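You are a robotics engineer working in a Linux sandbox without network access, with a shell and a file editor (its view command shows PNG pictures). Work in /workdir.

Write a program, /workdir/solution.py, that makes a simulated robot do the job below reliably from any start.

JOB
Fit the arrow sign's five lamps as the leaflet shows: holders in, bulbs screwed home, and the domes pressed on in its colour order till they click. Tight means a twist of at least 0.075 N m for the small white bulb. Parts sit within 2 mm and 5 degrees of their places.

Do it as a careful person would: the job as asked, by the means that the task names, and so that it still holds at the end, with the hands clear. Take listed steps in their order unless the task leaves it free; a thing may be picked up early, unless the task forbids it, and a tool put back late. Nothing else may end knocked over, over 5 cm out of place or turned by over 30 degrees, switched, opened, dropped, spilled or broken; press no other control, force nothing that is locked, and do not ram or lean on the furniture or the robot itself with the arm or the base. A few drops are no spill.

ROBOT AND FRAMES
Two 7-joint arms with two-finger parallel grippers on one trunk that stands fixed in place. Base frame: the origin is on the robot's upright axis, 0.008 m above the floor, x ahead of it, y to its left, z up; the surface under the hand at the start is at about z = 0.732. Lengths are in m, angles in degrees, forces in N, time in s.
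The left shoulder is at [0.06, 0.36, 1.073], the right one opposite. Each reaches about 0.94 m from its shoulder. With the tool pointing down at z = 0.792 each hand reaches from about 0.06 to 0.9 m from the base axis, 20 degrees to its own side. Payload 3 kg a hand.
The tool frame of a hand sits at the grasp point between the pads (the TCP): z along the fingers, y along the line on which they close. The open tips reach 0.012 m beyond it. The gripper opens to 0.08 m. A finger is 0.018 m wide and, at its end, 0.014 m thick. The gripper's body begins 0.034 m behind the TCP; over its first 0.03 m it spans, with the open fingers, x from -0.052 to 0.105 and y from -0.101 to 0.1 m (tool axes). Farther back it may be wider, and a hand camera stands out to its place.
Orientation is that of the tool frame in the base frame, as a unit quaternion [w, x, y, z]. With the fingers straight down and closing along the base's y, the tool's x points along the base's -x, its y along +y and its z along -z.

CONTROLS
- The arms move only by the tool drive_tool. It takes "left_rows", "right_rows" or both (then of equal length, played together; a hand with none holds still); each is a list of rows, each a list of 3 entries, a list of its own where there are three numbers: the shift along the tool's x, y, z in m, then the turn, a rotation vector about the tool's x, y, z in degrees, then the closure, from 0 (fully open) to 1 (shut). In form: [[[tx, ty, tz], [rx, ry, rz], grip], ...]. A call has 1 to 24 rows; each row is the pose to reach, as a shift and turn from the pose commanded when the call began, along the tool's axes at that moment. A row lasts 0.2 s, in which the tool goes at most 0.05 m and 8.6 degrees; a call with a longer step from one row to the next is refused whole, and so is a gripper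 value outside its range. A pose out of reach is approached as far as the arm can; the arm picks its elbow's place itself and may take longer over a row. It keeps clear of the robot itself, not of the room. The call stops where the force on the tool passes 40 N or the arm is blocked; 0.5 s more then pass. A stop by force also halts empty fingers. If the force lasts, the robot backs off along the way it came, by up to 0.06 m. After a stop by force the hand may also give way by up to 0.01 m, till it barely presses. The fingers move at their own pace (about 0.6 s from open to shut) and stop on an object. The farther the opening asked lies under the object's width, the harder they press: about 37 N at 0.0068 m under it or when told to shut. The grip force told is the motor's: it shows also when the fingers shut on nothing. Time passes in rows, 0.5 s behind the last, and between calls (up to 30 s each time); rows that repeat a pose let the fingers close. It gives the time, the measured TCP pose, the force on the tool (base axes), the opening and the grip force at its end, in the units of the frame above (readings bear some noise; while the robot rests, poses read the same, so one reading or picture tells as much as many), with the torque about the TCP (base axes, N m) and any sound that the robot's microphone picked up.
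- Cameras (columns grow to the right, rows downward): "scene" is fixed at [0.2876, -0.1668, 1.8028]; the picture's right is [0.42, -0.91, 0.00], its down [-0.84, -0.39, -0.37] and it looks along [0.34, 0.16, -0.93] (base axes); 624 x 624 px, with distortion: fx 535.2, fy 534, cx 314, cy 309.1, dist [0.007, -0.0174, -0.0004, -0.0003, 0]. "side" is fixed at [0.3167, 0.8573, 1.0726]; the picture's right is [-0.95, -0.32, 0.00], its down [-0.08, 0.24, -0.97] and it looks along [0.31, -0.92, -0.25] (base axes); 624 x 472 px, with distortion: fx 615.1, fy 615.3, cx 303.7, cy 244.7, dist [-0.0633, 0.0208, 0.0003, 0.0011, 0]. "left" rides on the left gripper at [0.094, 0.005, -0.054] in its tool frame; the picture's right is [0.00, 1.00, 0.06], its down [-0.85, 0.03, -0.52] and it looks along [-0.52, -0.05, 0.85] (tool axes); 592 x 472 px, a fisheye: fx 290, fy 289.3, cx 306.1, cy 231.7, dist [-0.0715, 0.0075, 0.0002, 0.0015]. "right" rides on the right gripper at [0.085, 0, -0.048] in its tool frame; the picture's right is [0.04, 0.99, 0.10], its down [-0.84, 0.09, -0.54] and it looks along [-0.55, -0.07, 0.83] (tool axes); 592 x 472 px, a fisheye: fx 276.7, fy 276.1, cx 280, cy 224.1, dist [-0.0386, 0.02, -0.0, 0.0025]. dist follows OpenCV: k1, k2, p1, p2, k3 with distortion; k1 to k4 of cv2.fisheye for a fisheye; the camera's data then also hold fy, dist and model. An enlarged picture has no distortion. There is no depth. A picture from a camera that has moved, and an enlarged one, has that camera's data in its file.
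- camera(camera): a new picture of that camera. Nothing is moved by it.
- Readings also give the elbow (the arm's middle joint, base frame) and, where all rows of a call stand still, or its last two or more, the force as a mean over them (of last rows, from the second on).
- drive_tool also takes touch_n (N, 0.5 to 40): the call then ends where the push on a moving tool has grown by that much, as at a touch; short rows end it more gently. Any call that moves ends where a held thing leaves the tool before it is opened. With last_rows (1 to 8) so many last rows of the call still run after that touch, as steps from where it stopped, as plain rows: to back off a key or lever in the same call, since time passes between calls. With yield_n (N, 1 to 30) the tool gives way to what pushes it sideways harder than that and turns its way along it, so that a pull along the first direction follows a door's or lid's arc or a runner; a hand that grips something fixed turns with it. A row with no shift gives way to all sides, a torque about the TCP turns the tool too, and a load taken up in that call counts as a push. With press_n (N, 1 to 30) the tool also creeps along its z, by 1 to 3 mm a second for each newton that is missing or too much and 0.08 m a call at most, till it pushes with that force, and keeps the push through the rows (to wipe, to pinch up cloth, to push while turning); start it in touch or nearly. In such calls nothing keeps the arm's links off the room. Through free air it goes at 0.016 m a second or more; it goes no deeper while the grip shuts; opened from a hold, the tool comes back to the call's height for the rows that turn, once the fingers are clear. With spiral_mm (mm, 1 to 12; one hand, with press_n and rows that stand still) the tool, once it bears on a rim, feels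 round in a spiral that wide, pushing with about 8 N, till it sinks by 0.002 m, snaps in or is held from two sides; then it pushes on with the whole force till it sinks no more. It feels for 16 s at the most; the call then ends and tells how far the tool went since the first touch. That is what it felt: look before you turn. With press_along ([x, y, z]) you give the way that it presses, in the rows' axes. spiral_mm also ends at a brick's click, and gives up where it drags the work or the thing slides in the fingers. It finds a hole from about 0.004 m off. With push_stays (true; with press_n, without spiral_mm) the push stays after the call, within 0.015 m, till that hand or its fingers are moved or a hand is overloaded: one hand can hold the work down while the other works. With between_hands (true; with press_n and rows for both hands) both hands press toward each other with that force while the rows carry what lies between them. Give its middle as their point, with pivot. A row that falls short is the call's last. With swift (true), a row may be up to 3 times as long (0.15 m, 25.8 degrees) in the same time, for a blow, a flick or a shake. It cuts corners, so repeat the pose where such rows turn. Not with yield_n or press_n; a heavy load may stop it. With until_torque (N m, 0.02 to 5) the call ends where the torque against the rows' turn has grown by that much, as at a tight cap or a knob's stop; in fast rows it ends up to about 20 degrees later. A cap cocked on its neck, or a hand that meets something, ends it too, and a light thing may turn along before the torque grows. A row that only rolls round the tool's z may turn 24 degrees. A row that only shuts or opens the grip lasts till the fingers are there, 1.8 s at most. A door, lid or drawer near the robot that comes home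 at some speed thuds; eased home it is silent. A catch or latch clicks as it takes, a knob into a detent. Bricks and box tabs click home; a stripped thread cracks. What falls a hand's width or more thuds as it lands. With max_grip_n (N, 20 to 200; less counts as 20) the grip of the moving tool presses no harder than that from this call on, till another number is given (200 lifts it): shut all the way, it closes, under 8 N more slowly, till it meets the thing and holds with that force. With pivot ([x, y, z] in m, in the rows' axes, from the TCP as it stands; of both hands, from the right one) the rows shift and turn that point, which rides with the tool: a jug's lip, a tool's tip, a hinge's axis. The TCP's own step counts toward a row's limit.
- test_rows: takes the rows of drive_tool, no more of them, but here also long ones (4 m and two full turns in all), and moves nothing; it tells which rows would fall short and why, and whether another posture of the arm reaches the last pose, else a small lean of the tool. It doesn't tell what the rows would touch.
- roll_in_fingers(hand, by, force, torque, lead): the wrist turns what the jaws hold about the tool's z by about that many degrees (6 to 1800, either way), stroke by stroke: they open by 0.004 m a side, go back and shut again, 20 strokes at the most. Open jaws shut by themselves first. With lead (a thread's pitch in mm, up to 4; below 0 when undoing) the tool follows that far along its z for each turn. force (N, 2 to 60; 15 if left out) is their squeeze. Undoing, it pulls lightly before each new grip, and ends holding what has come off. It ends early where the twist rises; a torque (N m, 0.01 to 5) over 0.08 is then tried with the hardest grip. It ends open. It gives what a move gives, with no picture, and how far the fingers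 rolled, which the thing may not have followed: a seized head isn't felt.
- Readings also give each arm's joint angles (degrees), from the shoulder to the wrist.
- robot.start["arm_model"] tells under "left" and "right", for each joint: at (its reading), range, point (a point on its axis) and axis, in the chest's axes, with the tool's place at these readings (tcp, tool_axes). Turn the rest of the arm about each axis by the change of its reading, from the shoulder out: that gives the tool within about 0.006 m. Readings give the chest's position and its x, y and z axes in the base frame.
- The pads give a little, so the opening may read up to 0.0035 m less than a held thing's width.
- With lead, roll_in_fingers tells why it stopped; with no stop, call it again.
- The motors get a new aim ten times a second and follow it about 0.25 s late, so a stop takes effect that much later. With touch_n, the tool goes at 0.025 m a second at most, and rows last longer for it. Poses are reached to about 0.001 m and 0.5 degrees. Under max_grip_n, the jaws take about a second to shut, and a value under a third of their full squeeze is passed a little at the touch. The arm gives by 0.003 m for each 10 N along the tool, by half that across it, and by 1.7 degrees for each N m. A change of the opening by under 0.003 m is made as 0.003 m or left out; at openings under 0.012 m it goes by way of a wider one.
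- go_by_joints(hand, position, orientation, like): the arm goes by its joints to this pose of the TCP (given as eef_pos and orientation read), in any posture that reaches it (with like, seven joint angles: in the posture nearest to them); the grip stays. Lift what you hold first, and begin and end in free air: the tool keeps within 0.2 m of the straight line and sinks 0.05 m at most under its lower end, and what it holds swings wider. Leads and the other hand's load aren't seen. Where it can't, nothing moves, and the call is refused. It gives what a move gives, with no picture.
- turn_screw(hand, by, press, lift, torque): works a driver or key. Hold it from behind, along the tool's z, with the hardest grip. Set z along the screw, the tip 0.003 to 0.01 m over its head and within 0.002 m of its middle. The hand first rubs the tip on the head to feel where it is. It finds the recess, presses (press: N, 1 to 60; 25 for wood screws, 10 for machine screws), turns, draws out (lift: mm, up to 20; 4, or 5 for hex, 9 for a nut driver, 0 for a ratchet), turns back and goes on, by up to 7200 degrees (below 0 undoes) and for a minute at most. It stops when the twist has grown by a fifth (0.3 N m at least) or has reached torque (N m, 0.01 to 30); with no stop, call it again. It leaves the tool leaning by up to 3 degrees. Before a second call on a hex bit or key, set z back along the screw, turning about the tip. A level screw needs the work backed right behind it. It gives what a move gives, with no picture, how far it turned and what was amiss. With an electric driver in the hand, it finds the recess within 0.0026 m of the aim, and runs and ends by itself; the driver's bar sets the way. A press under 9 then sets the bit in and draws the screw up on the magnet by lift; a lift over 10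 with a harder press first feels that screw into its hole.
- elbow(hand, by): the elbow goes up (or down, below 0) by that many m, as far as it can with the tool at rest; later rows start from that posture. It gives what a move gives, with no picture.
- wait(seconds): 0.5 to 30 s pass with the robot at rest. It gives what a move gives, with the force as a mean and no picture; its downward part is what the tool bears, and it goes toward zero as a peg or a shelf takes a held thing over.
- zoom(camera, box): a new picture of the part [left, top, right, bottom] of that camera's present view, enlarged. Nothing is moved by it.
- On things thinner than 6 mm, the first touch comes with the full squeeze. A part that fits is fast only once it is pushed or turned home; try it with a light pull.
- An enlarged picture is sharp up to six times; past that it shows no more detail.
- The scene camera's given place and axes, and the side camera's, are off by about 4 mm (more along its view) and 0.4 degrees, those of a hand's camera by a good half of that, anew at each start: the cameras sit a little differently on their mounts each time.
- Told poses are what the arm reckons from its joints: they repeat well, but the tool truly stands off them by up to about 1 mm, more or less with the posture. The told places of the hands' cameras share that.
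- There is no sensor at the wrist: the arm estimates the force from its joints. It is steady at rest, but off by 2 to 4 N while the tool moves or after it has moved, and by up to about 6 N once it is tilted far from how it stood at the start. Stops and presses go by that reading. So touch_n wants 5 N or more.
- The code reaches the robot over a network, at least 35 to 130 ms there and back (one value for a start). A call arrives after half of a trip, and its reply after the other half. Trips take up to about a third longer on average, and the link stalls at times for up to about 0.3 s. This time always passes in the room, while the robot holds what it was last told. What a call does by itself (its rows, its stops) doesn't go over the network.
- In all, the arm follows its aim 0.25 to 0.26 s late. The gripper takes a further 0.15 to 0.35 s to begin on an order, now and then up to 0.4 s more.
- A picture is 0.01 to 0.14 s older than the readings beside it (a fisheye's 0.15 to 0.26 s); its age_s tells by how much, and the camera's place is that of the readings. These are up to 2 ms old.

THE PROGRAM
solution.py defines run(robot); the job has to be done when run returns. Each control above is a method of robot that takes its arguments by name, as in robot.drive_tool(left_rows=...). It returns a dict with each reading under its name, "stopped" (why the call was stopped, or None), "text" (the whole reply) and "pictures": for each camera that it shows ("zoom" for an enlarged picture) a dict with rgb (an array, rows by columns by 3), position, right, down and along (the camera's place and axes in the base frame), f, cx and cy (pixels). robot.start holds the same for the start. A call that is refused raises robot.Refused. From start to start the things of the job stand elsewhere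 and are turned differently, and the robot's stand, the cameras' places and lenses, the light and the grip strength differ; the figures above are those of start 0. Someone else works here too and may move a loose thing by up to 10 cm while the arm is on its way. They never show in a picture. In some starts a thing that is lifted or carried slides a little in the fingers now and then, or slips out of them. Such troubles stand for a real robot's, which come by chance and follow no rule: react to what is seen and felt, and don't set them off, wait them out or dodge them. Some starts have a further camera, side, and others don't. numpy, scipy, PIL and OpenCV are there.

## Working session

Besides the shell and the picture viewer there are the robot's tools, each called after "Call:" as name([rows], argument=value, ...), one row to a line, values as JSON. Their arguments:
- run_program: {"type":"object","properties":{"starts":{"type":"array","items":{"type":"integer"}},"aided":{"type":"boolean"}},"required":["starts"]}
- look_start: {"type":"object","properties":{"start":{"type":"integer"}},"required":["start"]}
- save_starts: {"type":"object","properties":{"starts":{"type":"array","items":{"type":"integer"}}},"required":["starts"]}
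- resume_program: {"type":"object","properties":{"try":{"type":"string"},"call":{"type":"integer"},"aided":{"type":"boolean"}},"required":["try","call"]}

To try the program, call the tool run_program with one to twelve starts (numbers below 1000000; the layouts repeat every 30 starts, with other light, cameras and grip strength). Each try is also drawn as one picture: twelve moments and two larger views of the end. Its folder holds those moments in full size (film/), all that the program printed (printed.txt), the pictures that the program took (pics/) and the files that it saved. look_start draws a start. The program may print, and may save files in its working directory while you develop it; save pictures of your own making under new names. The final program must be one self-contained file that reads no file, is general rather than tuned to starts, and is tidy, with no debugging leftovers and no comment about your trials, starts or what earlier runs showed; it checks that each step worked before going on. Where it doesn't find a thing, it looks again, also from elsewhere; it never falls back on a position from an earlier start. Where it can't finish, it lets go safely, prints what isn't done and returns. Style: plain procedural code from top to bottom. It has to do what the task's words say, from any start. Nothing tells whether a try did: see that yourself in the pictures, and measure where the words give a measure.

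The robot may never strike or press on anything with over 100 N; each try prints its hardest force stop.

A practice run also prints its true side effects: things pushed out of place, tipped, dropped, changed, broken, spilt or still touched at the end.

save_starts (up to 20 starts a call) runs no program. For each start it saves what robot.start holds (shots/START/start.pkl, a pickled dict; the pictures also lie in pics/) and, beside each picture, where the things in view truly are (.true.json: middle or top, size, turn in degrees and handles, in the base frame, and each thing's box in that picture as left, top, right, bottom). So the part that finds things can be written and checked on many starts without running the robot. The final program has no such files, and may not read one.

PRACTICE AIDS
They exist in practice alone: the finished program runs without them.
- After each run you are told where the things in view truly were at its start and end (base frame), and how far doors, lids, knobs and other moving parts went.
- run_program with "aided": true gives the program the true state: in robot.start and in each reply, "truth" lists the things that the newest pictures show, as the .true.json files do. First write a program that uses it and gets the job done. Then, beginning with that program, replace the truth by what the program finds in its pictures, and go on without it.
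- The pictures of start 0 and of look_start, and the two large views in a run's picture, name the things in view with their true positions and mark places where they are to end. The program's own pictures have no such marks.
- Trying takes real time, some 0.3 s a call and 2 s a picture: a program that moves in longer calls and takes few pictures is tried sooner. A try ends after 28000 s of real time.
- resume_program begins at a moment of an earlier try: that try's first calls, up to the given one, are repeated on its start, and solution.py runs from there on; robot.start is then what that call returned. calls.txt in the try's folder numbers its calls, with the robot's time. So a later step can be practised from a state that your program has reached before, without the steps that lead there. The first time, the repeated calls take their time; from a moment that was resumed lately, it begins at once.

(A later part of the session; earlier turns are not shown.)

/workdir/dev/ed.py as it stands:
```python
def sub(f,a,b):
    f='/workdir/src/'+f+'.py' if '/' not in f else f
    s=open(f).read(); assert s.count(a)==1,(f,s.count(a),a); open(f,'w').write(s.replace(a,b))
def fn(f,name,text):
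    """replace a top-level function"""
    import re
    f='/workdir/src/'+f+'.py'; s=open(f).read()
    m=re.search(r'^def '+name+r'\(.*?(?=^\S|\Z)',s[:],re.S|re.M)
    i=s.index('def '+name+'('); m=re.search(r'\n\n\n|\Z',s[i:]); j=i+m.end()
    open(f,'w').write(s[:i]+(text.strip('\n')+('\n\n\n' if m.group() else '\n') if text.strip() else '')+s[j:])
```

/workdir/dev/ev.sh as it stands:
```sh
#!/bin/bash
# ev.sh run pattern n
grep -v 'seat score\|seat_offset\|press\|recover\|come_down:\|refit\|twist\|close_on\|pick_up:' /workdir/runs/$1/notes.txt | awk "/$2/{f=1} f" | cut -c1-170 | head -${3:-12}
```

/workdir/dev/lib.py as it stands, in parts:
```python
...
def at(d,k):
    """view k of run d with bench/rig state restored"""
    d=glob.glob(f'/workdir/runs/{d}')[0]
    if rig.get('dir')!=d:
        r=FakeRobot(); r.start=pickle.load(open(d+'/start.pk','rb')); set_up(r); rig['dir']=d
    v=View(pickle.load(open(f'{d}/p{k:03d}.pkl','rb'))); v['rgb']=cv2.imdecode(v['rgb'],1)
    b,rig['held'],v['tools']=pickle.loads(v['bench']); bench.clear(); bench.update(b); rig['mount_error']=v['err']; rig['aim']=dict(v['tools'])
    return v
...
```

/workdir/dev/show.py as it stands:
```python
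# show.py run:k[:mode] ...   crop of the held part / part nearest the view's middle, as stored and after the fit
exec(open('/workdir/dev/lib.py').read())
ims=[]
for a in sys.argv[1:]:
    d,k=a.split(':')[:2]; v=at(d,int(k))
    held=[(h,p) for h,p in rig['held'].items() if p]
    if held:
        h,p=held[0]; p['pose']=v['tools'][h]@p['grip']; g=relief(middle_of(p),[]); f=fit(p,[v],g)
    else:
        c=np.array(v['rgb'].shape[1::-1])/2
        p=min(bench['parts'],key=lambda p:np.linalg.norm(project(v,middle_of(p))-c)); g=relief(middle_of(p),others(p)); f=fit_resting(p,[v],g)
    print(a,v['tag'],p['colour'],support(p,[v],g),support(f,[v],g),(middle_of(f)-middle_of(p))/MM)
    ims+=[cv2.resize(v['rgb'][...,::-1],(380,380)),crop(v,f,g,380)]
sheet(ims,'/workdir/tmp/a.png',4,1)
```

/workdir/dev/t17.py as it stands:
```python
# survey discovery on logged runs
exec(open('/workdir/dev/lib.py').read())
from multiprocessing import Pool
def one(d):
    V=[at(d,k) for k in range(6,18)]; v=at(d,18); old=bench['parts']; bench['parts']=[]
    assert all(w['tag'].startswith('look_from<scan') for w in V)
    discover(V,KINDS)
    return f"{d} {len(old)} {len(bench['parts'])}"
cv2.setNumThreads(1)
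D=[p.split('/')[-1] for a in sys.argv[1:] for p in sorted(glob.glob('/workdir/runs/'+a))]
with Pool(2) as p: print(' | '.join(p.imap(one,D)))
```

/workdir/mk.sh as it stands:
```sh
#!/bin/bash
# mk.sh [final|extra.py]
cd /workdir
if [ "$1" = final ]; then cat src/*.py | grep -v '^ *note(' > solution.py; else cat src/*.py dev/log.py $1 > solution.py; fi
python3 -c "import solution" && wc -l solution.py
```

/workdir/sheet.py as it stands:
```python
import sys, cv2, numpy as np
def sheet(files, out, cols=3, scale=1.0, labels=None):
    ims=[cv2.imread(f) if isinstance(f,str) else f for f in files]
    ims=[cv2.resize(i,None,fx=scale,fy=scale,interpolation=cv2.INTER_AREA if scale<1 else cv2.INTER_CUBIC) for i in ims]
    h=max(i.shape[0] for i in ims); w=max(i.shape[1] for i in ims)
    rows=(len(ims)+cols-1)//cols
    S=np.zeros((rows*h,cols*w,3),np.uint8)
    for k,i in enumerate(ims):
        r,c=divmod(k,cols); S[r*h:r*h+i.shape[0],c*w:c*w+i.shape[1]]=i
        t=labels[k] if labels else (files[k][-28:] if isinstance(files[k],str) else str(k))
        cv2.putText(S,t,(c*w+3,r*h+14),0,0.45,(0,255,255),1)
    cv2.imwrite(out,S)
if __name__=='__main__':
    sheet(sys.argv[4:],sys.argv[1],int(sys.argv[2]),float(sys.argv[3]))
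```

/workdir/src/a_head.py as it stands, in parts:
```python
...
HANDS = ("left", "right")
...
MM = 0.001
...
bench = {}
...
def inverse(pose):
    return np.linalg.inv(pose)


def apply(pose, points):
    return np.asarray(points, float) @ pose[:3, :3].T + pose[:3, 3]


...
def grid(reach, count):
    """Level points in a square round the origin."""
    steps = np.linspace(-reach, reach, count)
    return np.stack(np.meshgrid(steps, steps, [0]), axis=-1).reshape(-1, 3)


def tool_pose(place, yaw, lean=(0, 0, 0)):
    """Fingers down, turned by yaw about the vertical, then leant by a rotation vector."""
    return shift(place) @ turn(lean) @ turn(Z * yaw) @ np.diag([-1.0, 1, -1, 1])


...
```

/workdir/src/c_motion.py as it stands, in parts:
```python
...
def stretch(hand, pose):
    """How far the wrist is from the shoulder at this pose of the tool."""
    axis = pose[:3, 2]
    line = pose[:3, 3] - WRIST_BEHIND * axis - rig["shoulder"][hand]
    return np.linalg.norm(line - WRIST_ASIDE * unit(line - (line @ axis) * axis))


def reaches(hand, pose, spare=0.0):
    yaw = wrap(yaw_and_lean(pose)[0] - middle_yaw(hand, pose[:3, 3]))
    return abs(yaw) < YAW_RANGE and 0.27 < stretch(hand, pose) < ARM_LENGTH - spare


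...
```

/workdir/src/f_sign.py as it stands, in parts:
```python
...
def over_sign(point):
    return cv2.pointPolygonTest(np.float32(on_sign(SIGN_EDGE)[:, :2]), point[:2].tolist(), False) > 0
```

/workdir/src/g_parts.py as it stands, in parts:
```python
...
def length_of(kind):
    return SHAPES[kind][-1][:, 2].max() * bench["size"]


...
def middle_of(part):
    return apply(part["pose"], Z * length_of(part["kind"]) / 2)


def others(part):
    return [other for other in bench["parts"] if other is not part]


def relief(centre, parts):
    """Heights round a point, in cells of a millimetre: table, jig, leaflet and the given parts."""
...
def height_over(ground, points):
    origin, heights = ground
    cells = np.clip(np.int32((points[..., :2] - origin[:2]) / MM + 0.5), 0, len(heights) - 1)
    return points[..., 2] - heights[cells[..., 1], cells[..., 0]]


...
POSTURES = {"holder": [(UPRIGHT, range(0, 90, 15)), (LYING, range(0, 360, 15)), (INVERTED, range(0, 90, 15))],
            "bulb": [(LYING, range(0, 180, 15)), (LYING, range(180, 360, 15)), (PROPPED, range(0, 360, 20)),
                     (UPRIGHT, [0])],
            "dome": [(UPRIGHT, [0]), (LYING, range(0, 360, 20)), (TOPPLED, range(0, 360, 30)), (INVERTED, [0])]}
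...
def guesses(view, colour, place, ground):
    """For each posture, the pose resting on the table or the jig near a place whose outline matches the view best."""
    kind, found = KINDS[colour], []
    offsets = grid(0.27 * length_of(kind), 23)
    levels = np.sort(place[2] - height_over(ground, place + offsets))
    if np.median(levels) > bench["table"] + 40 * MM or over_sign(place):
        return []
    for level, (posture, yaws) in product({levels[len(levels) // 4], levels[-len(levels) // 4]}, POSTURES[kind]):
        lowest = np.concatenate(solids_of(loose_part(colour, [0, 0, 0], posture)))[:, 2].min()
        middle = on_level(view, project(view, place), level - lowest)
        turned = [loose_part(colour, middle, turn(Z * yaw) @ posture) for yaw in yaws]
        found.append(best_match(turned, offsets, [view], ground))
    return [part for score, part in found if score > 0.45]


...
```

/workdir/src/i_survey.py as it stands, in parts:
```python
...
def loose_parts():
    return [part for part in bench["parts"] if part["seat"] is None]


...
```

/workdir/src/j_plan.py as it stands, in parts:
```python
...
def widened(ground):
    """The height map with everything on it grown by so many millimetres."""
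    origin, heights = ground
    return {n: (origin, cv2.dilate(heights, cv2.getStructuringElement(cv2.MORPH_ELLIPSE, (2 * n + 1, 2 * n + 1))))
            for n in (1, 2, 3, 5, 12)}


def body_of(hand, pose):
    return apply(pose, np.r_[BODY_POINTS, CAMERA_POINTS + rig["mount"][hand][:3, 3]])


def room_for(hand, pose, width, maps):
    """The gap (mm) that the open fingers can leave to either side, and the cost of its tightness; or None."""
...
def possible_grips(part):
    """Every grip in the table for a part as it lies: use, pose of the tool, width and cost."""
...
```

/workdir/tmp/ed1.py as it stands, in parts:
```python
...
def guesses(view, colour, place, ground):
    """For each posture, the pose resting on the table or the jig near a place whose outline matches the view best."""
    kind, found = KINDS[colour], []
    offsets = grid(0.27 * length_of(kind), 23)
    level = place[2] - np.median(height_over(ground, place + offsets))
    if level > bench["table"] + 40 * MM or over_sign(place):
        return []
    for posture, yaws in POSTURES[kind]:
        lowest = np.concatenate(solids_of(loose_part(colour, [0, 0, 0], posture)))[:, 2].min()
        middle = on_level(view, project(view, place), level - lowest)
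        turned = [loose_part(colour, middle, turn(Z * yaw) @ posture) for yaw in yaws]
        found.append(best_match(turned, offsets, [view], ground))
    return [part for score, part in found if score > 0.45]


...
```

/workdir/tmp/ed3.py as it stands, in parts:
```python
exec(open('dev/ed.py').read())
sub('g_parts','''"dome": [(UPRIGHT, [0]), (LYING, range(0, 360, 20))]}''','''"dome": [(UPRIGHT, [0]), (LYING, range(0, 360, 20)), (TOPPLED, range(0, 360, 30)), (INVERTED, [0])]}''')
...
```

View /workdir/tmp/a.png

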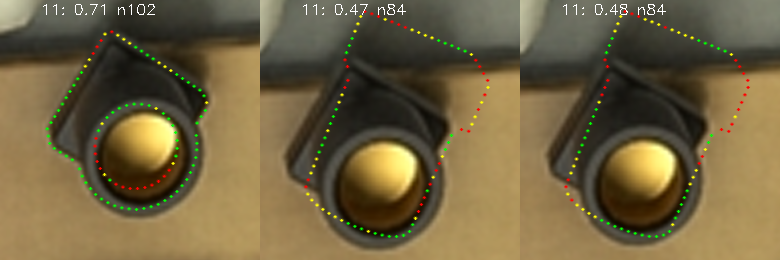

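```bash
cd /workdir && cat > tmp/e1.py <<'E'
exec(open('dev/ed.py').read())
sub('g_parts','''    levels = np.sort(place[2] - height_over(ground, place + offsets))
    if np.median(levels) > bench["table"] + 40 * MM or over_sign(place):
        return []
    for level, (posture, yaws) in product({levels[len(levels) // 4], levels[-len(levels) // 4]}, POSTURES[kind]):''','''    level = place[2] - np.median(height_over(ground, place + offsets))
    if level > bench["table"] + 40 * MM or over_sign(place):
        return []
    for posture, yaws in POSTURES[kind]:''')
sub('g_parts','grid(0.27 * length_of(kind), 23)','grid(8 * MM + 0.15 * length_of(kind), 29)')
E
python3 tmp/e1.py; python3 tmp/q.py; time timeout 570 python3 dev/t17.py '023*' '022*' '021*'; ./mk.sh; df -h /workdir | tail -1; du -sh runs
```

```text
black 6 [808.96 287.04 747.75] 3 (array([813.33, 284.43, 754.74]), np.float64(0.799682300349762), np.float64(0.4107142857142857), np.float64(0.014525268822909942)) [6, 11]
black 10 [811.11 280.49 747.75] 3 (array([813.35, 284.85, 755.48]), np.float64(0.7579163435041552), np.float64(0.4642857142857143), np.float64(0.015258448703118765)) [10, 11]
15
023_start20 15 15 | 023_start21 15 15 | 023_start22 15 15 | 023_start23 15 15 | 023_start26 15 15 | 023_start27 15 15 | 023_start29 15 15 | 023_start58 15 15 | 022_start1 15 15 | 022_start10 15 15 | 022_start12 15 15 | 022_start16 15 15 | 022_start17 15 15 | 022_start18 15 15 | 022_start8 15 15 | 022_start9 15 15 | 021_start1 15 15 | 021_start14 15 15 | 021_start15 15 15 | 021_start2 15 15 | 021_start24 15 15 | 021_start25 15 15 | 021_start4 15 15 | 021_start6 14 15
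1836 solution.py
/dev/vda        252G   12G   70G  14% /
9.6G	runs
real	5m15.784s
user	10m6.477s
sys	0m0.775s
```

```bash
cd /workdir && cp -r src bak/src_028
```

```text
(no output)
```

Call:
run_program(starts=[90,91,92,93,94,95,96,97,98,99,100,101])

```text
start 90: the program ran to its end; ended at 1236 s after 577 calls; force stops 0; side effects: none; picture: runs/028_start90/film.png
truly, at the start (base frame, m): black lamp holder middle [0.614, 0.282, 0.757], turned 161.0 degrees; black lamp holder middle [0.513, 0.173, 0.757], turned 106.0 degrees; black lamp holder middle [0.654, 0.263, 0.757], turned 21.0 degrees; black lamp holder middle [0.785, 0.231, 0.757], turned 162.0 degrees; black lamp holder middle [0.754, 0.051, 0.757], turned -13.0 degrees; small white bulb middle [0.72, 0.291, 0.752], turned 54.0 degrees; yellow lamp dome middle [0.729, -0.19, 0.769], turned 23.0 degrees; small white bulb middle [0.65, 0.379, 0.743], turned 101.0 degrees; red lamp dome middle [0.765, -0.014, 0.769], turned 168.0 degrees; small white bulb middle [0.802, 0.024, 0.752], turned -83.0 degrees; blue lamp dome middle [0.5, -0.349, 0.769], turned -36.0 degrees; small white bulb middle [0.713, -0.104, 0.752], turned -96.0 degrees; yellow lamp dome middle [0.632, -0.436, 0.769], turned -11.0 degrees; small white bulb middle [0.768, -0.105, 0.752], turned -2.0 degrees; green lamp dome middle [0.715, -0.435, 0.769], turned -36.0 degrees; arrow sign body middle [0.58, -0.07, 0.756], turned -93.0 degrees
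truly, at the end (base frame, m): black lamp holder middle [0.59, 0.103, 0.768], turned 178.0 degrees; black lamp holder middle [0.582, -0.047, 0.768], turned -3.0 degrees; black lamp holder middle [0.586, 0.028, 0.768], turned 86.0 degrees; black lamp holder middle [0.578, -0.122, 0.768], turned -92.0 degrees; black lamp holder middle [0.574, -0.196, 0.768], turned 86.0 degrees; small white bulb middle [0.586, 0.028, 0.791], turned 150.0 degrees; yellow lamp dome middle [0.591, 0.103, 0.791], turned -20.0 degrees; small white bulb middle [0.59, 0.103, 0.791], turned 151.0 degrees; red lamp dome middle [0.586, 0.028, 0.791], turned 128.0 degrees; small white bulb middle [0.574, -0.196, 0.791], turned 149.0 degrees; blue lamp dome middle [0.582, -0.047, 0.791], turned -76.0 degrees; small white bulb middle [0.582, -0.047, 0.791], turned 96.0 degrees; yellow lamp dome middle [0.578, -0.121, 0.791], turned -53.0 degrees; small white bulb middle [0.578, -0.122, 0.791], turned 151.0 degrees; green lamp dome middle [0.574, -0.196, 0.791], turned -69.0 degrees; green t-shirt middle [0.549, -0.62, 0.764], its own corners (two of the hem, then the upper outer ends) [[0.47, -0.62, 0.734], [0.543, -0.615, 0.734], [0.593, -0.721, 0.734], [0.499, -0.54, 0.734]], the middle of its top edge [0.632, -0.647, 0.737], 21% lying open
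Lamp 4: the black holder is not where it was
Lamp 5: the left hand stopped: stopped in row 5 (left hand): the held thing left the tool; the commanded pose is now the measured one
All five lamps are fitted.

start 91: the program ran to its end; ended at 1398 s after 611 calls; force stops 0; side effects: none; picture: runs/028_start91/film.png
truly, at the start (base frame, m): black lamp holder middle [0.592, 0.272, 0.755], turned -93.0 degrees; black lamp holder middle [0.511, 0.054, 0.741], turned -159.0 degrees; black lamp holder middle [0.846, 0.191, 0.755], turned -77.0 degrees; black lamp holder middle [0.814, 0.286, 0.755], turned -39.0 degrees; black lamp holder middle [0.791, -0.255, 0.755], turned -110.0 degrees; small white bulb middle [0.783, 0.316, 0.741], turned 78.0 degrees; yellow lamp dome middle [0.818, -0.081, 0.768], turned 142.0 degrees; small white bulb middle [0.837, 0.232, 0.75], turned -27.0 degrees; red lamp dome middle [0.685, -0.516, 0.759], turned -45.0 degrees; small white bulb middle [0.828, 0.037, 0.75], turned -74.0 degrees; blue lamp dome middle [0.73, -0.29, 0.768], turned -118.0 degrees; small white bulb middle [0.777, -0.13, 0.75], turned 123.0 degrees; yellow lamp dome middle [0.561, -0.463, 0.764], turned -113.0 degrees; small white bulb middle [0.787, -0.182, 0.75], turned 89.0 degrees; green lamp dome middle [0.717, -0.365, 0.768], turned -82.0 degrees; arrow sign body middle [0.641, -0.072, 0.754], turned -96.0 degrees
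truly, at the end (base frame, m): black lamp holder middle [0.643, -0.05, 0.767], turned -95.0 degrees; black lamp holder middle [0.635, -0.124, 0.767], turned -5.0 degrees; black lamp holder middle [0.628, -0.198, 0.767], turned 174.0 degrees; black lamp holder middle [0.65, 0.025, 0.767], turned -5.0 degrees; black lamp holder middle [0.657, 0.099, 0.767], turned 175.0 degrees; small white bulb middle [0.643, -0.05, 0.789], turned -165.0 degrees; yellow lamp dome middle [0.467, 0.004, 0.759], turned -153.0 degrees; small white bulb middle [0.635, -0.124, 0.789], turned -105.0 degrees; red lamp dome middle [0.685, -0.516, 0.759], turned -45.0 degrees; small white bulb middle [0.898, 0.103, 0.75], turned 153.0 degrees; blue lamp dome middle [0.73, -0.29, 0.768], turned -118.0 degrees; small white bulb middle [0.657, 0.099, 0.789], turned -156.0 degrees; yellow lamp dome middle [0.561, -0.463, 0.764], turned -112.0 degrees; small white bulb middle [0.65, 0.025, 0.789], turned -136.0 degrees; green lamp dome middle [0.718, -0.365, 0.768], turned -82.0 degrees; green t-shirt middle [0.586, -0.62, 0.763], its own corners (two of the hem, then the upper outer ends) [[0.507, -0.617, 0.732], [0.58, -0.616, 0.732], [0.626, -0.723, 0.732], [0.539, -0.538, 0.732]], the middle of its top edge [0.667, -0.651, 0.736], 21% lying open
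Lamp 5: the white bulb is not where it was
Not done: no white bulb is found where a hand can take it; still to fit: bulb 5, dome 1, dome 2, dome 3, dome 4, dome 5

start 92: the program ran to its end; ended at 1255 s after 564 calls; force stops 0; side effects: none; picture: runs/028_start92/film.png
truly, at the start (base frame, m): black lamp holder middle [0.525, 0.318, 0.767], turned -53.0 degrees; black lamp holder middle [0.464, -0.047, 0.758], turned -166.0 degrees; black lamp holder middle [0.675, 0.348, 0.758], turned 47.0 degrees; black lamp holder middle [0.826, 0.18, 0.767], turned -140.0 degrees; black lamp holder middle [0.698, -0.243, 0.767], turned -45.0 degrees; small white bulb middle [0.831, 0.316, 0.758], turned 49.0 degrees; yellow lamp dome middle [0.727, -0.091, 0.78], turned 117.0 degrees; small white bulb middle [0.728, 0.37, 0.754], turned 139.0 degrees; red lamp dome middle [0.434, -0.333, 0.771], turned 162.0 degrees; small white bulb middle [0.779, -0.024, 0.762], turned 164.0 degrees; green lamp dome middle [0.629, -0.457, 0.775], turned 101.0 degrees; small white bulb middle [0.777, 0.07, 0.762], turned -59.0 degrees; yellow lamp dome middle [0.555, -0.4, 0.78], turned 7.0 degrees; small white bulb middle [0.781, -0.126, 0.762], turned -136.0 degrees; blue lamp dome middle [0.769, -0.238, 0.78], turned 19.0 degrees; arrow sign body middle [0.594, -0.05, 0.766], turned -96.0 degrees
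truly, at the end (base frame, m): black lamp holder middle [0.596, -0.027, 0.779], turned -6.0 degrees; black lamp holder middle [0.611, 0.119, 0.779], turned -95.0 degrees; black lamp holder middle [0.604, 0.046, 0.779], turned 85.0 degrees; black lamp holder middle [0.582, -0.173, 0.779], turned -96.0 degrees; black lamp holder middle [0.589, -0.1, 0.779], turned -95.0 degrees; small white bulb middle [0.604, 0.046, 0.801], turned 31.0 degrees; yellow lamp dome middle [0.589, -0.1, 0.801], turned 58.0 degrees; small white bulb middle [0.611, 0.119, 0.801], turned -155.0 degrees; red lamp dome middle [0.604, 0.046, 0.801], turned 123.0 degrees; small white bulb middle [0.589, -0.1, 0.801], turned 90.0 degrees; green lamp dome middle [0.596, -0.027, 0.801], turned 78.0 degrees; small white bulb middle [0.596, -0.027, 0.801], turned 89.0 degrees; yellow lamp dome middle [0.611, 0.119, 0.801], turned -11.0 degrees; small white bulb middle [0.582, -0.173, 0.801], turned 30.0 degrees; blue lamp dome middle [0.582, -0.173, 0.801], turned 5.0 degrees; green t-shirt middle [0.538, -0.598, 0.775], its own corners (two of the hem, then the upper outer ends) [[0.459, -0.594, 0.745], [0.532, -0.593, 0.745], [0.577, -0.7, 0.744], [0.491, -0.516, 0.744]], the middle of its top edge [0.619, -0.628, 0.748], 21% lying open
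Lamp 4: the right hand closed to 0 mm on the holder
All five lamps are fitted.

start 93: the program ran to its end; ended at 1285 s after 574 calls; force stops 0; side effects: none; picture: runs/028_start93/film.png
truly, at the start (base frame, m): black lamp holder middle [0.614, 0.249, 0.753], turned -144.0 degrees; black lamp holder middle [0.501, -0.205, 0.753], turned 110.0 degrees; black lamp holder middle [0.677, 0.2, 0.761], turned 104.0 degrees; black lamp holder middle [0.686, 0.132, 0.761], turned -90.0 degrees; black lamp holder middle [0.826, -0.07, 0.761], turned 66.0 degrees; small white bulb middle [0.801, 0.177, 0.757], turned 56.0 degrees; yellow lamp dome middle [0.774, -0.357, 0.774], turned 178.0 degrees; small white bulb middle [0.823, 0.121, 0.757], turned 49.0 degrees; red lamp dome middle [0.748, -0.523, 0.774], turned 121.0 degrees; small white bulb middle [0.824, -0.032, 0.757], turned -65.0 degrees; blue lamp dome middle [0.812, -0.271, 0.774], turned -57.0 degrees; small white bulb middle [0.757, -0.157, 0.757], turned -31.0 degrees; yellow lamp dome middle [0.524, -0.44, 0.774], turned 141.0 degrees; small white bulb middle [0.78, 0.064, 0.757], turned 164.0 degrees; green lamp dome middle [0.724, -0.475, 0.774], turned -79.0 degrees; arrow sign body middle [0.622, -0.156, 0.76], turned -89.0 degrees
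truly, at the end (base frame, m): black lamp holder middle [0.622, -0.135, 0.773], turned -87.0 degrees; black lamp holder middle [0.618, 0.012, 0.773], turned 90.0 degrees; black lamp holder middle [0.62, -0.061, 0.773], turned -177.0 degrees; black lamp holder middle [0.624, -0.208, 0.773], turned -179.0 degrees; black lamp holder middle [0.627, -0.281, 0.773], turned -88.0 degrees; small white bulb middle [0.622, -0.135, 0.795], turned -59.0 degrees; yellow lamp dome middle [0.618, 0.011, 0.795], turned 153.0 degrees; small white bulb middle [0.624, -0.208, 0.795], turned -58.0 degrees; red lamp dome middle [0.62, -0.062, 0.795], turned 56.0 degrees; small white bulb middle [0.62, -0.061, 0.795], turned -83.0 degrees; blue lamp dome middle [0.622, -0.135, 0.795], turned -75.0 degrees; small white bulb middle [0.618, 0.012, 0.795], turned -86.0 degrees; yellow lamp dome middle [0.625, -0.208, 0.795], turned 116.0 degrees; small white bulb middle [0.627, -0.281, 0.795], turned -88.0 degrees; green lamp dome middle [0.627, -0.281, 0.795], turned -99.0 degrees; arrow sign body middle [0.623, -0.157, 0.76], turned -88.0 degrees
All five lamps are fitted.

start 94: the program ran to its end; ended at 1062 s after 491 calls; force stops 0; side effects: none; picture: runs/028_start94/film.png
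truly, at the start (base frame, m): black lamp holder middle [0.568, 0.236, 0.762], turned -14.0 degrees; black lamp holder middle [0.452, 0.144, 0.754], turned 25.0 degrees; black lamp holder middle [0.734, 0.38, 0.754], turned -155.0 degrees; black lamp holder middle [0.613, 0.239, 0.762], turned -78.0 degrees; black lamp holder middle [0.789, 0.183, 0.762], turned -12.0 degrees; small white bulb middle [0.784, 0.314, 0.758], turned 67.0 degrees; yellow lamp dome middle [0.772, -0.204, 0.774], turned 172.0 degrees; small white bulb middle [0.735, 0.33, 0.758], turned 96.0 degrees; red lamp dome middle [0.733, -0.396, 0.772], turned -18.0 degrees; small white bulb middle [0.743, 0.184, 0.758], turned -41.0 degrees; green lamp dome middle [0.591, -0.371, 0.774], turned 8.0 degrees; small white bulb middle [0.784, 0.123, 0.758], turned -30.0 degrees; yellow lamp dome middle [0.555, -0.437, 0.766], turned 30.0 degrees; small white bulb middle [0.781, -0.069, 0.758], turned -131.0 degrees; blue lamp dome middle [0.768, -0.131, 0.774], turned 33.0 degrees; arrow sign body middle [0.588, -0.028, 0.761], turned -86.0 degrees
truly, at the end (base frame, m): black lamp holder middle [0.579, 0.135, 0.773], turned 4.0 degrees; black lamp holder middle [0.583, 0.064, 0.773], turned -87.0 degrees; black lamp holder middle [0.588, -0.007, 0.773], turned -87.0 degrees; black lamp holder middle [0.592, -0.078, 0.773], turned 4.0 degrees; black lamp holder middle [0.596, -0.148, 0.773], turned 4.0 degrees; small white bulb middle [0.579, 0.135, 0.795], turned 91.0 degrees; yellow lamp dome middle [0.579, 0.135, 0.795], turned 114.0 degrees; small white bulb middle [0.588, -0.007, 0.795], turned 122.0 degrees; red lamp dome middle [0.583, 0.064, 0.795], turned -58.0 degrees; small white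 bulb middle [0.583, 0.064, 0.795], turned 63.0 degrees; green lamp dome middle [0.588, -0.007, 0.795], turned -32.0 degrees; small white bulb middle [0.596, -0.148, 0.795], turned 118.0 degrees; yellow lamp dome middle [0.592, -0.078, 0.795], turned -8.0 degrees; small white bulb middle [0.592, -0.078, 0.795], turned 122.0 degrees; blue lamp dome middle [0.596, -0.149, 0.795], turned -13.0 degrees; green t-shirt middle [0.619, -0.578, 0.771], its own corners (two of the hem, then the upper outer ends) [[0.541, -0.588, 0.741], [0.612, -0.575, 0.741], [0.674, -0.673, 0.74], [0.56, -0.505, 0.74]], the middle of its top edge [0.704, -0.595, 0.744], 21% lying open
All five lamps are fitted.

start 95: the program ran to its end; ended at 1341 s after 621 calls; force stops 0; side effects: none; picture: runs/028_start95/film.png
truly, at the start (base frame, m): black lamp holder middle [0.614, 0.261, 0.773], turned -35.0 degrees; black lamp holder middle [0.479, 0.208, 0.764], turned -118.0 degrees; black lamp holder middle [0.706, 0.197, 0.773], turned -139.0 degrees; black lamp holder middle [0.728, 0.366, 0.76], turned -10.0 degrees; black lamp holder middle [0.829, -0.173, 0.773], turned -45.0 degrees; small white bulb middle [0.695, 0.342, 0.76], turned 78.0 degrees; yellow lamp dome middle [0.782, -0.34, 0.785], turned 2.0 degrees; small white bulb middle [0.831, 0.232, 0.767], turned 63.0 degrees; red lamp dome middle [0.622, -0.432, 0.781], turned -169.0 degrees; small white bulb middle [0.784, 0.123, 0.768], turned -87.0 degrees; blue lamp dome middle [0.831, -0.224, 0.785], turned 37.0 degrees; small white bulb middle [0.829, 0.048, 0.768], turned -145.0 degrees; yellow lamp dome middle [0.806, -0.111, 0.785], turned -148.0 degrees; small white bulb middle [0.758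, -0.049, 0.768], turned -88.0 degrees; green lamp dome middle [0.532, -0.395, 0.781], turned -145.0 degrees; arrow sign body middle [0.629, -0.047, 0.772], turned -85.0 degrees
truly, at the end (base frame, m): black lamp holder middle [0.616, 0.117, 0.784], turned 6.0 degrees; black lamp holder middle [0.628, -0.025, 0.784], turned -175.0 degrees; black lamp holder middle [0.622, 0.046, 0.784], turned -87.0 degrees; black lamp holder middle [0.634, -0.096, 0.784], turned 95.0 degrees; black lamp holder middle [0.64, -0.167, 0.784], turned -176.0 degrees; small white bulb middle [0.634, -0.096, 0.806], turned 117.0 degrees; yellow lamp dome middle [0.616, 0.117, 0.806], turned -30.0 degrees; small white bulb middle [0.628, -0.025, 0.806], turned 93.0 degrees; red lamp dome middle [0.622, 0.046, 0.806], turned 163.0 degrees; small white bulb middle [0.616, 0.117, 0.806], turned 95.0 degrees; blue lamp dome middle [0.628, -0.025, 0.806], turned -9.0 degrees; small white bulb middle [0.64, -0.167, 0.806], turned 143.0 degrees; yellow lamp dome middle [0.634, -0.096, 0.806], turned -177.0 degrees; small white bulb middle [0.622, 0.046, 0.806], turned 62.0 degrees; green lamp dome middle [0.64, -0.167, 0.806], turned -176.0 degrees; green t-shirt middle [0.673, -0.596, 0.782], its own corners (two of the hem, then the upper outer ends) [[0.594, -0.607, 0.751], [0.665, -0.593, 0.751], [0.73, -0.69, 0.751], [0.611, -0.524, 0.751]], the middle of its top edge [0.758, -0.611, 0.755], 21% lying open
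All five lamps are fitted.

start 96: the program ran to its end; ended at 1260 s after 565 calls; force stops 0; side effects: none; picture: runs/028_start96/film.png
truly, at the start (base frame, m): black lamp holder middle [0.542, 0.294, 0.756], turned 7.0 degrees; black lamp holder middle [0.533, 0.333, 0.756], turned -93.0 degrees; black lamp holder middle [0.793, 0.373, 0.756], turned 9.0 degrees; black lamp holder middle [0.794, 0.295, 0.756], turned -8.0 degrees; black lamp holder middle [0.764, 0.018, 0.756], turned 98.0 degrees; small white bulb middle [0.771, 0.34, 0.752], turned -53.0 degrees; yellow lamp dome middle [0.839, -0.305, 0.769], turned -169.0 degrees; small white bulb middle [0.623, 0.369, 0.746], turned 150.0 degrees; red lamp dome middle [0.827, -0.211, 0.769], turned 48.0 degrees; small white bulb middle [0.831, 0.1, 0.752], turned 63.0 degrees; blue lamp dome middle [0.77, -0.084, 0.769], turned 119.0 degrees; small white bulb middle [0.817, -0.047, 0.752], turned -85.0 degrees; yellow lamp dome middle [0.636, -0.429, 0.76], turned 164.0 degrees; small white bulb middle [0.829, -0.153, 0.752], turned 74.0 degrees; green lamp dome middle [0.571, -0.346, 0.769], turned -73.0 degrees; arrow sign body middle [0.634, -0.01, 0.755], turned -84.0 degrees
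truly, at the end (base frame, m): black lamp holder middle [0.625, 0.083, 0.768], turned 7.0 degrees; black lamp holder middle [0.617, 0.154, 0.768], turned -83.0 degrees; black lamp holder middle [0.64, -0.059, 0.768], turned 97.0 degrees; black lamp holder middle [0.633, 0.012, 0.768], turned 7.0 degrees; black lamp holder middle [0.648, -0.13, 0.768], turned -173.0 degrees; small white bulb middle [0.617, 0.154, 0.79], turned 0.0 degrees; yellow lamp dome middle [0.64, -0.059, 0.789], turned 150.0 degrees; small white bulb middle [0.625, 0.083, 0.79], turned -59.0 degrees; red lamp dome middle [0.625, 0.083, 0.789], turned 163.0 degrees; small white bulb middle [0.633, 0.012, 0.79], turned 32.0 degrees; blue lamp dome middle [0.633, 0.012, 0.789], turned -167.0 degrees; small white bulb middle [0.648, -0.13, 0.79], turned -22.0 degrees; yellow lamp dome middle [0.617, 0.154, 0.789], turned 102.0 degrees; small white bulb middle [0.64, -0.059, 0.79], turned 31.0 degrees; green lamp dome middle [0.648, -0.13, 0.789], turned -113.0 degrees; green t-shirt middle [0.691, -0.557, 0.765], its own corners (two of the hem, then the upper outer ends) [[0.613, -0.571, 0.735], [0.684, -0.554, 0.735], [0.751, -0.65, 0.734], [0.628, -0.487, 0.734]], the middle of its top edge [0.777, -0.57, 0.738], 21% lying open
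All five lamps are fitted.

start 97: the program ran to its end; ended at 1334 s after 613 calls; force stops 0; side effects: none; picture: runs/028_start97/film.png
truly, at the start (base frame, m): black lamp holder middle [0.507, 0.289, 0.762], turned 45.0 degrees; black lamp holder middle [0.466, 0.12, 0.748], turned -5.0 degrees; black lamp holder middle [0.775, 0.27, 0.762], turned 147.0 degrees; black lamp holder middle [0.823, 0.209, 0.762], turned -162.0 degrees; black lamp holder middle [0.757, 0.006, 0.762], turned -40.0 degrees; small white bulb middle [0.706, 0.236, 0.757], turned 176.0 degrees; yellow lamp dome middle [0.572, -0.329, 0.774], turned 176.0 degrees; small white bulb middle [0.748, 0.34, 0.757], turned 99.0 degrees; red lamp dome middle [0.835, -0.192, 0.774], turned 22.0 degrees; small white bulb middle [0.715, 0.172, 0.757], turned 171.0 degrees; blue lamp dome middle [0.78, -0.054, 0.774], turned -141.0 degrees; small white bulb middle [0.78, -0.164, 0.757], turned -157.0 degrees; yellow lamp dome middle [0.716, -0.418, 0.774], turned -70.0 degrees; small white bulb middle [0.827, 0.023, 0.757], turned 86.0 degrees; green lamp dome middle [0.747, -0.317, 0.774], turned -120.0 degrees; arrow sign body middle [0.64, -0.048, 0.761], turned -83.0 degrees
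truly, at the end (base frame, m): black lamp holder middle [0.63, 0.048, 0.773], turned 98.0 degrees; black lamp holder middle [0.655, -0.174, 0.773], turned -172.0 degrees; black lamp holder middle [0.621, 0.122, 0.773], turned -172.0 degrees; black lamp holder middle [0.638, -0.026, 0.773], turned -84.0 degrees; black lamp holder middle [0.646, -0.1, 0.773], turned 6.0 degrees; small white bulb middle [0.63, 0.048, 0.796], turned 83.0 degrees; yellow lamp dome middle [0.621, 0.122, 0.796], turned 144.0 degrees; small white bulb middle [0.621, 0.122, 0.796], turned 52.0 degrees; red lamp dome middle [0.63, 0.048, 0.796], turned -11.0 degrees; small white bulb middle [0.646, -0.1, 0.796], turned 27.0 degrees; blue lamp dome middle [0.638, -0.026, 0.796], turned -36.0 degrees; small white bulb middle [0.638, -0.026, 0.796], turned 56.0 degrees; yellow lamp dome middle [0.647, -0.1, 0.796], turned -96.0 degrees; small white bulb middle [0.655, -0.174, 0.796], turned 81.0 degrees; green lamp dome middle [0.655, -0.174, 0.796], turned -151.0 degrees; green t-shirt middle [0.702, -0.595, 0.769], its own corners (two of the hem, then the upper outer ends) [[0.624, -0.609, 0.739], [0.695, -0.592, 0.739], [0.762, -0.688, 0.739], [0.639, -0.525, 0.739]], the middle of its top edge [0.788, -0.608, 0.743], 21% lying open
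Lamp 2: the left hand closed to 0 mm on the holder
All five lamps are fitted.

start 98: the program ran to its end; ended at 1285 s after 588 calls; force stops 0; side effects: none; picture: runs/028_start98/film.png
truly, at the start (base frame, m): black lamp holder middle [0.651, 0.222, 0.761], turned -65.0 degrees; black lamp holder middle [0.638, 0.275, 0.761], turned 72.0 degrees; black lamp holder middle [0.731, 0.161, 0.761], turned -29.0 degrees; black lamp holder middle [0.869, 0.156, 0.761], turned -104.0 degrees; black lamp holder middle [0.772, -0.048, 0.761], turned 63.0 degrees; small white bulb middle [0.829, 0.174, 0.756], turned 71.0 degrees; yellow lamp dome middle [0.737, -0.324, 0.773], turned -52.0 degrees; small white bulb middle [0.723, 0.217, 0.756], turned -65.0 degrees; red lamp dome middle [0.619, -0.351, 0.773], turned 156.0 degrees; small white bulb middle [0.792, -0.119, 0.756], turned -38.0 degrees; blue lamp dome middle [0.749, -0.198, 0.773], turned 177.0 degrees; small white bulb middle [0.807, -0.243, 0.756], turned 8.0 degrees; yellow lamp dome middle [0.608, -0.436, 0.773], turned 45.0 degrees; small white bulb middle [0.796, 0.103, 0.756], turned -10.0 degrees; green lamp dome middle [0.5, -0.395, 0.773], turned -49.0 degrees; arrow sign body middle [0.615, -0.083, 0.76], turned -95.0 degrees
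truly, at the end (base frame, m): black lamp holder middle [0.617, -0.061, 0.772], turned -3.0 degrees; black lamp holder middle [0.623, 0.011, 0.772], turned 84.0 degrees; black lamp holder middle [0.63, 0.084, 0.772], turned -5.0 degrees; black lamp holder middle [0.604, -0.206, 0.772], turned -96.0 degrees; black lamp holder middle [0.61, -0.134, 0.772], turned -5.0 degrees; small white bulb middle [0.623, 0.011, 0.794], turned 109.0 degrees; yellow lamp dome middle [0.63, 0.084, 0.794], turned -83.0 degrees; small white bulb middle [0.63, 0.084, 0.794], turned 80.0 degrees; red lamp dome middle [0.623, 0.012, 0.794], turned 125.0 degrees; small white bulb middle [0.617, -0.061, 0.794], turned 112.0 degrees; blue lamp dome middle [0.617, -0.061, 0.794], turned 144.0 degrees; small white bulb middle [0.61, -0.134, 0.794], turned 81.0 degrees; yellow lamp dome middle [0.61, -0.133, 0.794], turned 20.0 degrees; small white bulb middle [0.604, -0.206, 0.794], turned 135.0 degrees; green lamp dome middle [0.604, -0.206, 0.794], turned -88.0 degrees; green t-shirt middle [0.567, -0.632, 0.769], its own corners (two of the hem, then the upper outer ends) [[0.487, -0.63, 0.739], [0.56, -0.627, 0.738], [0.607, -0.734, 0.738], [0.518, -0.551, 0.738]], the middle of its top edge [0.648, -0.661, 0.742], 21% lying open
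All five lamps are fitted.

start 99: the program ran to its end; ended at 1213 s after 558 calls; force stops 0; side effects: none; picture: runs/028_start99/film.png
truly, at the start (base frame, m): black lamp holder middle [0.425, 0.242, 0.759], turned 28.0 degrees; black lamp holder middle [0.612, 0.192, 0.767], turned -152.0 degrees; black lamp holder middle [0.644, 0.157, 0.767], turned -69.0 degrees; black lamp holder middle [0.659, 0.251, 0.767], turned 94.0 degrees; black lamp holder middle [0.752, -0.073, 0.767], turned -20.0 degrees; small white bulb middle [0.751, 0.181, 0.763], turned -43.0 degrees; yellow lamp dome middle [0.793, -0.187, 0.779], turned 10.0 degrees; small white bulb middle [0.799, 0.198, 0.763], turned 9.0 degrees; red lamp dome middle [0.567, -0.491, 0.771], turned 12.0 degrees; small white bulb middle [0.706, -0.061, 0.763], turned -88.0 degrees; green lamp dome middle [0.526, -0.428, 0.779], turned -3.0 degrees; small white bulb middle [0.787, -0.103, 0.763], turned -173.0 degrees; yellow lamp dome middle [0.73, -0.414, 0.779], turned -100.0 degrees; small white bulb middle [0.751, -0.025, 0.763], turned -159.0 degrees; blue lamp dome middle [0.783, 0.099, 0.779], turned 155.0 degrees; arrow sign body middle [0.592, -0.089, 0.767], turned -87.0 degrees
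truly, at the end (base frame, m): black lamp holder middle [0.584, 0.074, 0.779], turned -87.0 degrees; black lamp holder middle [0.588, 0.004, 0.779], turned -88.0 degrees; black lamp holder middle [0.595, -0.137, 0.779], turned 5.0 degrees; black lamp holder middle [0.591, -0.066, 0.779], turned 94.0 degrees; black lamp holder middle [0.599, -0.207, 0.779], turned -87.0 degrees; small white bulb middle [0.595, -0.137, 0.8], turned 113.0 degrees; yellow lamp dome middle [0.595, -0.137, 0.8], turned 5.0 degrees; small white bulb middle [0.584, 0.074, 0.8], turned 119.0 degrees; red lamp dome middle [0.588, 0.004, 0.8], turned 45.0 degrees; small white bulb middle [0.588, 0.004, 0.8], turned 90.0 degrees; green lamp dome middle [0.592, -0.066, 0.8], turned -28.0 degrees; small white bulb middle [0.599, -0.207, 0.8], turned 116.0 degrees; yellow lamp dome middle [0.584, 0.074, 0.8], turned -130.0 degrees; small white bulb middle [0.591, -0.066, 0.8], turned 95.0 degrees; blue lamp dome middle [0.599, -0.207, 0.8], turned 19.0 degrees; green t-shirt middle [0.619, -0.639, 0.777], its own corners (two of the hem, then the upper outer ends) [[0.54, -0.648, 0.746], [0.611, -0.635, 0.746], [0.673, -0.734, 0.746], [0.56, -0.565, 0.746]], the middle of its top edge [0.703, -0.656, 0.75], 21% lying open
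Lamp 5: the black holder is not where it was
All five lamps are fitted.

start 100: the program ran to its end; ended at 1296 s after 560 calls; force stops 0; side effects: none; picture: runs/028_start100/film.png
truly, at the start (base frame, m): black lamp holder middle [0.503, 0.327, 0.771], turned -8.0 degrees; black lamp holder middle [0.504, 0.207, 0.771], turned -19.0 degrees; black lamp holder middle [0.782, 0.342, 0.771], turned -112.0 degrees; black lamp holder middle [0.8, 0.251, 0.771], turned 161.0 degrees; black lamp holder middle [0.761, 0.041, 0.771], turned -149.0 degrees; small white bulb middle [0.693, 0.334, 0.766], turned 31.0 degrees; yellow lamp dome middle [0.772, -0.099, 0.784], turned 95.0 degrees; small white bulb middle [0.813, 0.373, 0.766], turned 49.0 degrees; red lamp dome middle [0.779, -0.335, 0.784], turned -95.0 degrees; small white bulb middle [0.788, 0.076, 0.766], turned -79.0 degrees; blue lamp dome middle [0.563, -0.265, 0.784], turned -168.0 degrees; small white bulb middle [0.812, -0.004, 0.766], turned -92.0 degrees; yellow lamp dome middle [0.681, -0.291, 0.784], turned -37.0 degrees; small white bulb middle [0.851, -0.083, 0.766], turned -72.0 degrees; green lamp dome middle [0.793, -0.19, 0.784], turned 122.0 degrees; arrow sign body middle [0.636, -0.013, 0.77], turned -84.0 degrees
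truly, at the end (base frame, m): black lamp holder middle [0.618, 0.158, 0.783], turned 6.0 degrees; black lamp holder middle [0.626, 0.084, 0.783], turned 6.0 degrees; black lamp holder middle [0.65, -0.139, 0.783], turned -83.0 degrees; black lamp holder middle [0.634, 0.01, 0.783], turned -173.0 degrees; black lamp holder middle [0.642, -0.064, 0.783], turned -85.0 degrees; small white bulb middle [0.618, 0.158, 0.805], turned -129.0 degrees; yellow lamp dome middle [0.618, 0.158, 0.805], turned 43.0 degrees; small white bulb middle [0.626, 0.084, 0.805], turned -123.0 degrees; red lamp dome middle [0.626, 0.084, 0.805], turned -126.0 degrees; small white bulb middle [0.634, 0.01, 0.805], turned -128.0 degrees; blue lamp dome middle [0.634, 0.01, 0.805], turned 148.0 degrees; small white bulb middle [0.642, -0.064, 0.805], turned -151.0 degrees; yellow lamp dome middle [0.642, -0.064, 0.805], turned -72.0 degrees; small white bulb middle [0.65, -0.139, 0.805], turned -153.0 degrees; green lamp dome middle [0.65, -0.139, 0.805], turned 74.0 degrees; green t-shirt middle [0.695, -0.561, 0.779], its own corners (two of the hem, then the upper outer ends) [[0.616, -0.574, 0.748], [0.687, -0.557, 0.748], [0.754, -0.653, 0.748], [0.632, -0.49, 0.748]], the middle of its top edge [0.78, -0.574, 0.752], 21% lying open
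All five lamps are fitted.

start 101: the program ran to its end; ended at 1299 s after 560 calls; force stops 0; side effects: none; picture: runs/028_start101/film.png
truly, at the start (base frame, m): black lamp holder middle [0.497, 0.286, 0.754], turned -169.0 degrees; black lamp holder middle [0.582, 0.415, 0.763], turned -24.0 degrees; black lamp holder middle [0.683, 0.544, 0.754], turned -90.0 degrees; black lamp holder middle [0.698, 0.382, 0.763], turned 129.0 degrees; black lamp holder middle [0.824, 0.061, 0.763], turned -161.0 degrees; small white bulb middle [0.778, 0.529, 0.749], turned 0.0 degrees; yellow lamp dome middle [0.732, -0.011, 0.775], turned 21.0 degrees; small white bulb middle [0.805, 0.452, 0.758], turned 40.0 degrees; red lamp dome middle [0.768, 0.076, 0.775], turned -168.0 degrees; small white bulb middle [0.821, 0.298, 0.758], turned 39.0 degrees; blue lamp dome middle [0.744, -0.121, 0.775], turned -176.0 degrees; small white bulb middle [0.827, 0.181, 0.758], turned 33.0 degrees; yellow lamp dome middle [0.662, -0.262, 0.767], turned 0.0 degrees; small white bulb middle [0.824, 0.358, 0.758], turned -148.0 degrees; green lamp dome middle [0.766, -0.248, 0.767], turned -51.0 degrees; arrow sign body middle [0.623, 0.142, 0.762], turned -89.0 degrees
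truly, at the end (base frame, m): black lamp holder middle [0.623, 0.164, 0.774], turned -90.0 degrees; black lamp holder middle [0.621, 0.306, 0.774], turned 2.0 degrees; black lamp holder middle [0.622, 0.235, 0.774], turned -89.0 degrees; black lamp holder middle [0.625, 0.092, 0.774], turned -179.0 degrees; black lamp holder middle [0.626, 0.021, 0.774], turned 91.0 degrees; small white bulb middle [0.623, 0.164, 0.796], turned -54.0 degrees; yellow lamp dome middle [0.621, 0.306, 0.796], turned 83.0 degrees; small white bulb middle [0.621, 0.306, 0.796], turned -78.0 degrees; red lamp dome middle [0.622, 0.235, 0.796], turned -104.0 degrees; small white bulb middle [0.625, 0.092, 0.796], turned -88.0 degrees; blue lamp dome middle [0.624, 0.164, 0.796], turned 121.0 degrees; small white bulb middle [0.626, 0.021, 0.796], turned -107.0 degrees; yellow lamp dome middle [0.625, 0.093, 0.796], turned -49.0 degrees; small white bulb middle [0.622, 0.235, 0.796], turned -79.0 degrees; green lamp dome middle [0.626, 0.022, 0.796], turned -97.0 degrees; green t-shirt middle [0.629, -0.409, 0.772], its own corners (two of the hem, then the upper outer ends) [[0.55, -0.415, 0.741], [0.621, -0.405, 0.741], [0.679, -0.507, 0.741], [0.573, -0.333, 0.741]], the middle of its top edge [0.713, -0.43, 0.745], 21% lying open
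All five lamps are fitted.
```

```bash
cd /workdir && dev/ev.sh 028_start91 '======= white 4' 22 | cut -c1-150; echo; grep -B7 -A3 'held thing left' runs/028_start90/notes.txt | cut -c1-150 | head -14; echo;  grep -B5 -A6 'closed to 0' runs/028_start92/notes.txt | cut -c1-130| grep 'forget\|come_down '; grep -B5 -A6 'closed to 0' runs/028_start97/notes.txt | cut -c1-130 | grep 'forget\|come_down '
```

```text
#432 p100 fit_part ======= white 4 real 1417 sim 1059.8
#432 p100 come_down right yellow carry 4.4 at [818.  -81.9 774.1] w 45.21 56.21 yaw 28.64 [ 4.8 -8.8  0. ]
#438 p102 forget come_down yellow [819.2 -80.7 767.3] 
#443 p102 set_down right
#447 p102 come_down left white carry 7.06 at [823.5  34.5 754.8] w 24.66 35.66 yaw 178.01 [ -0.7 -20.    0. ]
#453 p104 forget come_down white [827.4  36.7 750.2] 
#453 p104 !! come_down RuntimeError('the white bulb is not where it was')
#458 p105 look_on_sign
#458 p105 look_everywhere 1
#482 p117 look_on_sign
#482 p117 look_everywhere 2
#508 p129 look_on_sign
#508 p129 look_everywhere 3
#534 p141 look_on_sign
#534 p141 look_everywhere 4
#558 p153 look_on_sign
#558 p153 look_everywhere 5
#586 p165 look_on_sign
#586 p165 look_everywhere 6
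#610 p177 look_on_sign
#610 p177 !! take LookupError('no white bulb is found where a hand can take it')

#147 p49 seat_offset: [-0.6  1.4  1.2]
#147 p49 seated holder [ 0.2 -0.5 -0.4] 1.22 0.7 
#147 p49 fit_part ======= black 4 real 478 sim 267.5
#147 p49 come_down left black head 0.0 at [753.4  49.4 771.4] w 20.56 31.56 yaw -58.1 [-0.  0.  0.]
#152 p51 forget come_down black [753.1  49.7 756.7] 
#155 p51 come_down: left black head 0.01 at [753.1  49.7 771.8] w 20.56 31.56 yaw -59.13 [ 0. -0.  0.]
#155 p51 close_on 
#157 p51 !! pick_up RuntimeError('the left hand stopped: stopped in row 5 (left hand): the held thing left the tool; the commanded pose is now the mea
#157 p51 recover
#162 p52 look_on_sign
#162 p52 come_down left black head 1.01 at [753.8  50.1 771.7] w 20.56 31.56 yaw -89.36 [-0.  0.  0.]

#111 p38 come_down right black head 0.02 at [ 697.1 -243.4  781.3] w 20.26 31.26 yaw 29.84 [ 0.  0. -0.]
#117 p40 forget come_down black [ 697.6 -243.   766.7] 
#126 p41 come_down right black head 0.0 at [ 697.5 -304.2  781.7] w 20.26 31.26 yaw 46.48 [-0. -0.  0.]
#130 p43 forget come_down black [ 697.3 -304.1  766.5] 
#65 p26 come_down left black head 0.0 at [506.9 290.  777. ] w 20.57 31.57 yaw -61.01 [ 0. -0.  0.]
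#70 p28 forget come_down black [507.2 289.4 761.9] 
#79 p29 come_down left black head 0.0 at [539.9 246.3 776.9] w 20.57 31.57 yaw -60.3 [ 0. -0.  0.]
#83 p31 forget come_down black [540.  246.1 762.1] 
```

```bash
cd /workdir && python3 dev/show.py 028_start91:102 028_start91:103 028_start91:104 | cut -c1-150; cat > tmp/q.py <<'E'
exec(open('/workdir/dev/lib.py').read())
v=at('028_start91',105)
for p in loose_parts():
    if p['kind']=='bulb':
        print(middle_of(p)/MM, p['pose'][:3,2], apply(inverse(bench['jig']),middle_of(p))/MM, bench['leaflet'],bench['size'])
        maps = widened(relief(middle_of(p), others(p)))
        import collections; C=collections.Counter()
        for use,pose,w,c in possible_grips(p):
            for h in HANDS:
                C[h,bool(pose[2,2]<-.78),bool(reaches(h,pose,4*MM)),bool(height_over(maps[5], body_of(h,pose)).min() > 4 * MM),bool(room_for(h,pose,w,maps))]+=1
        for k in sorted(C): print(k,C[k])
        print([stretch(h,tool_pose(middle_of(p),0)) for h in HANDS])
E
python3 tmp/q.py
```

```text
028_start91:102 come_down<take<fit_part white 0.8516203782386031 0.8733120972511781 [-0.52 -0.07  0.5 ]
028_start91:103 come_down<take<fit_part white 0.02005960353161181 0.07758403488225472 [-2.69 -2.33 -0.01]
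028_start91:104 look_from<look_for_lost<fit_part black None None [0. 0. 0.]
```

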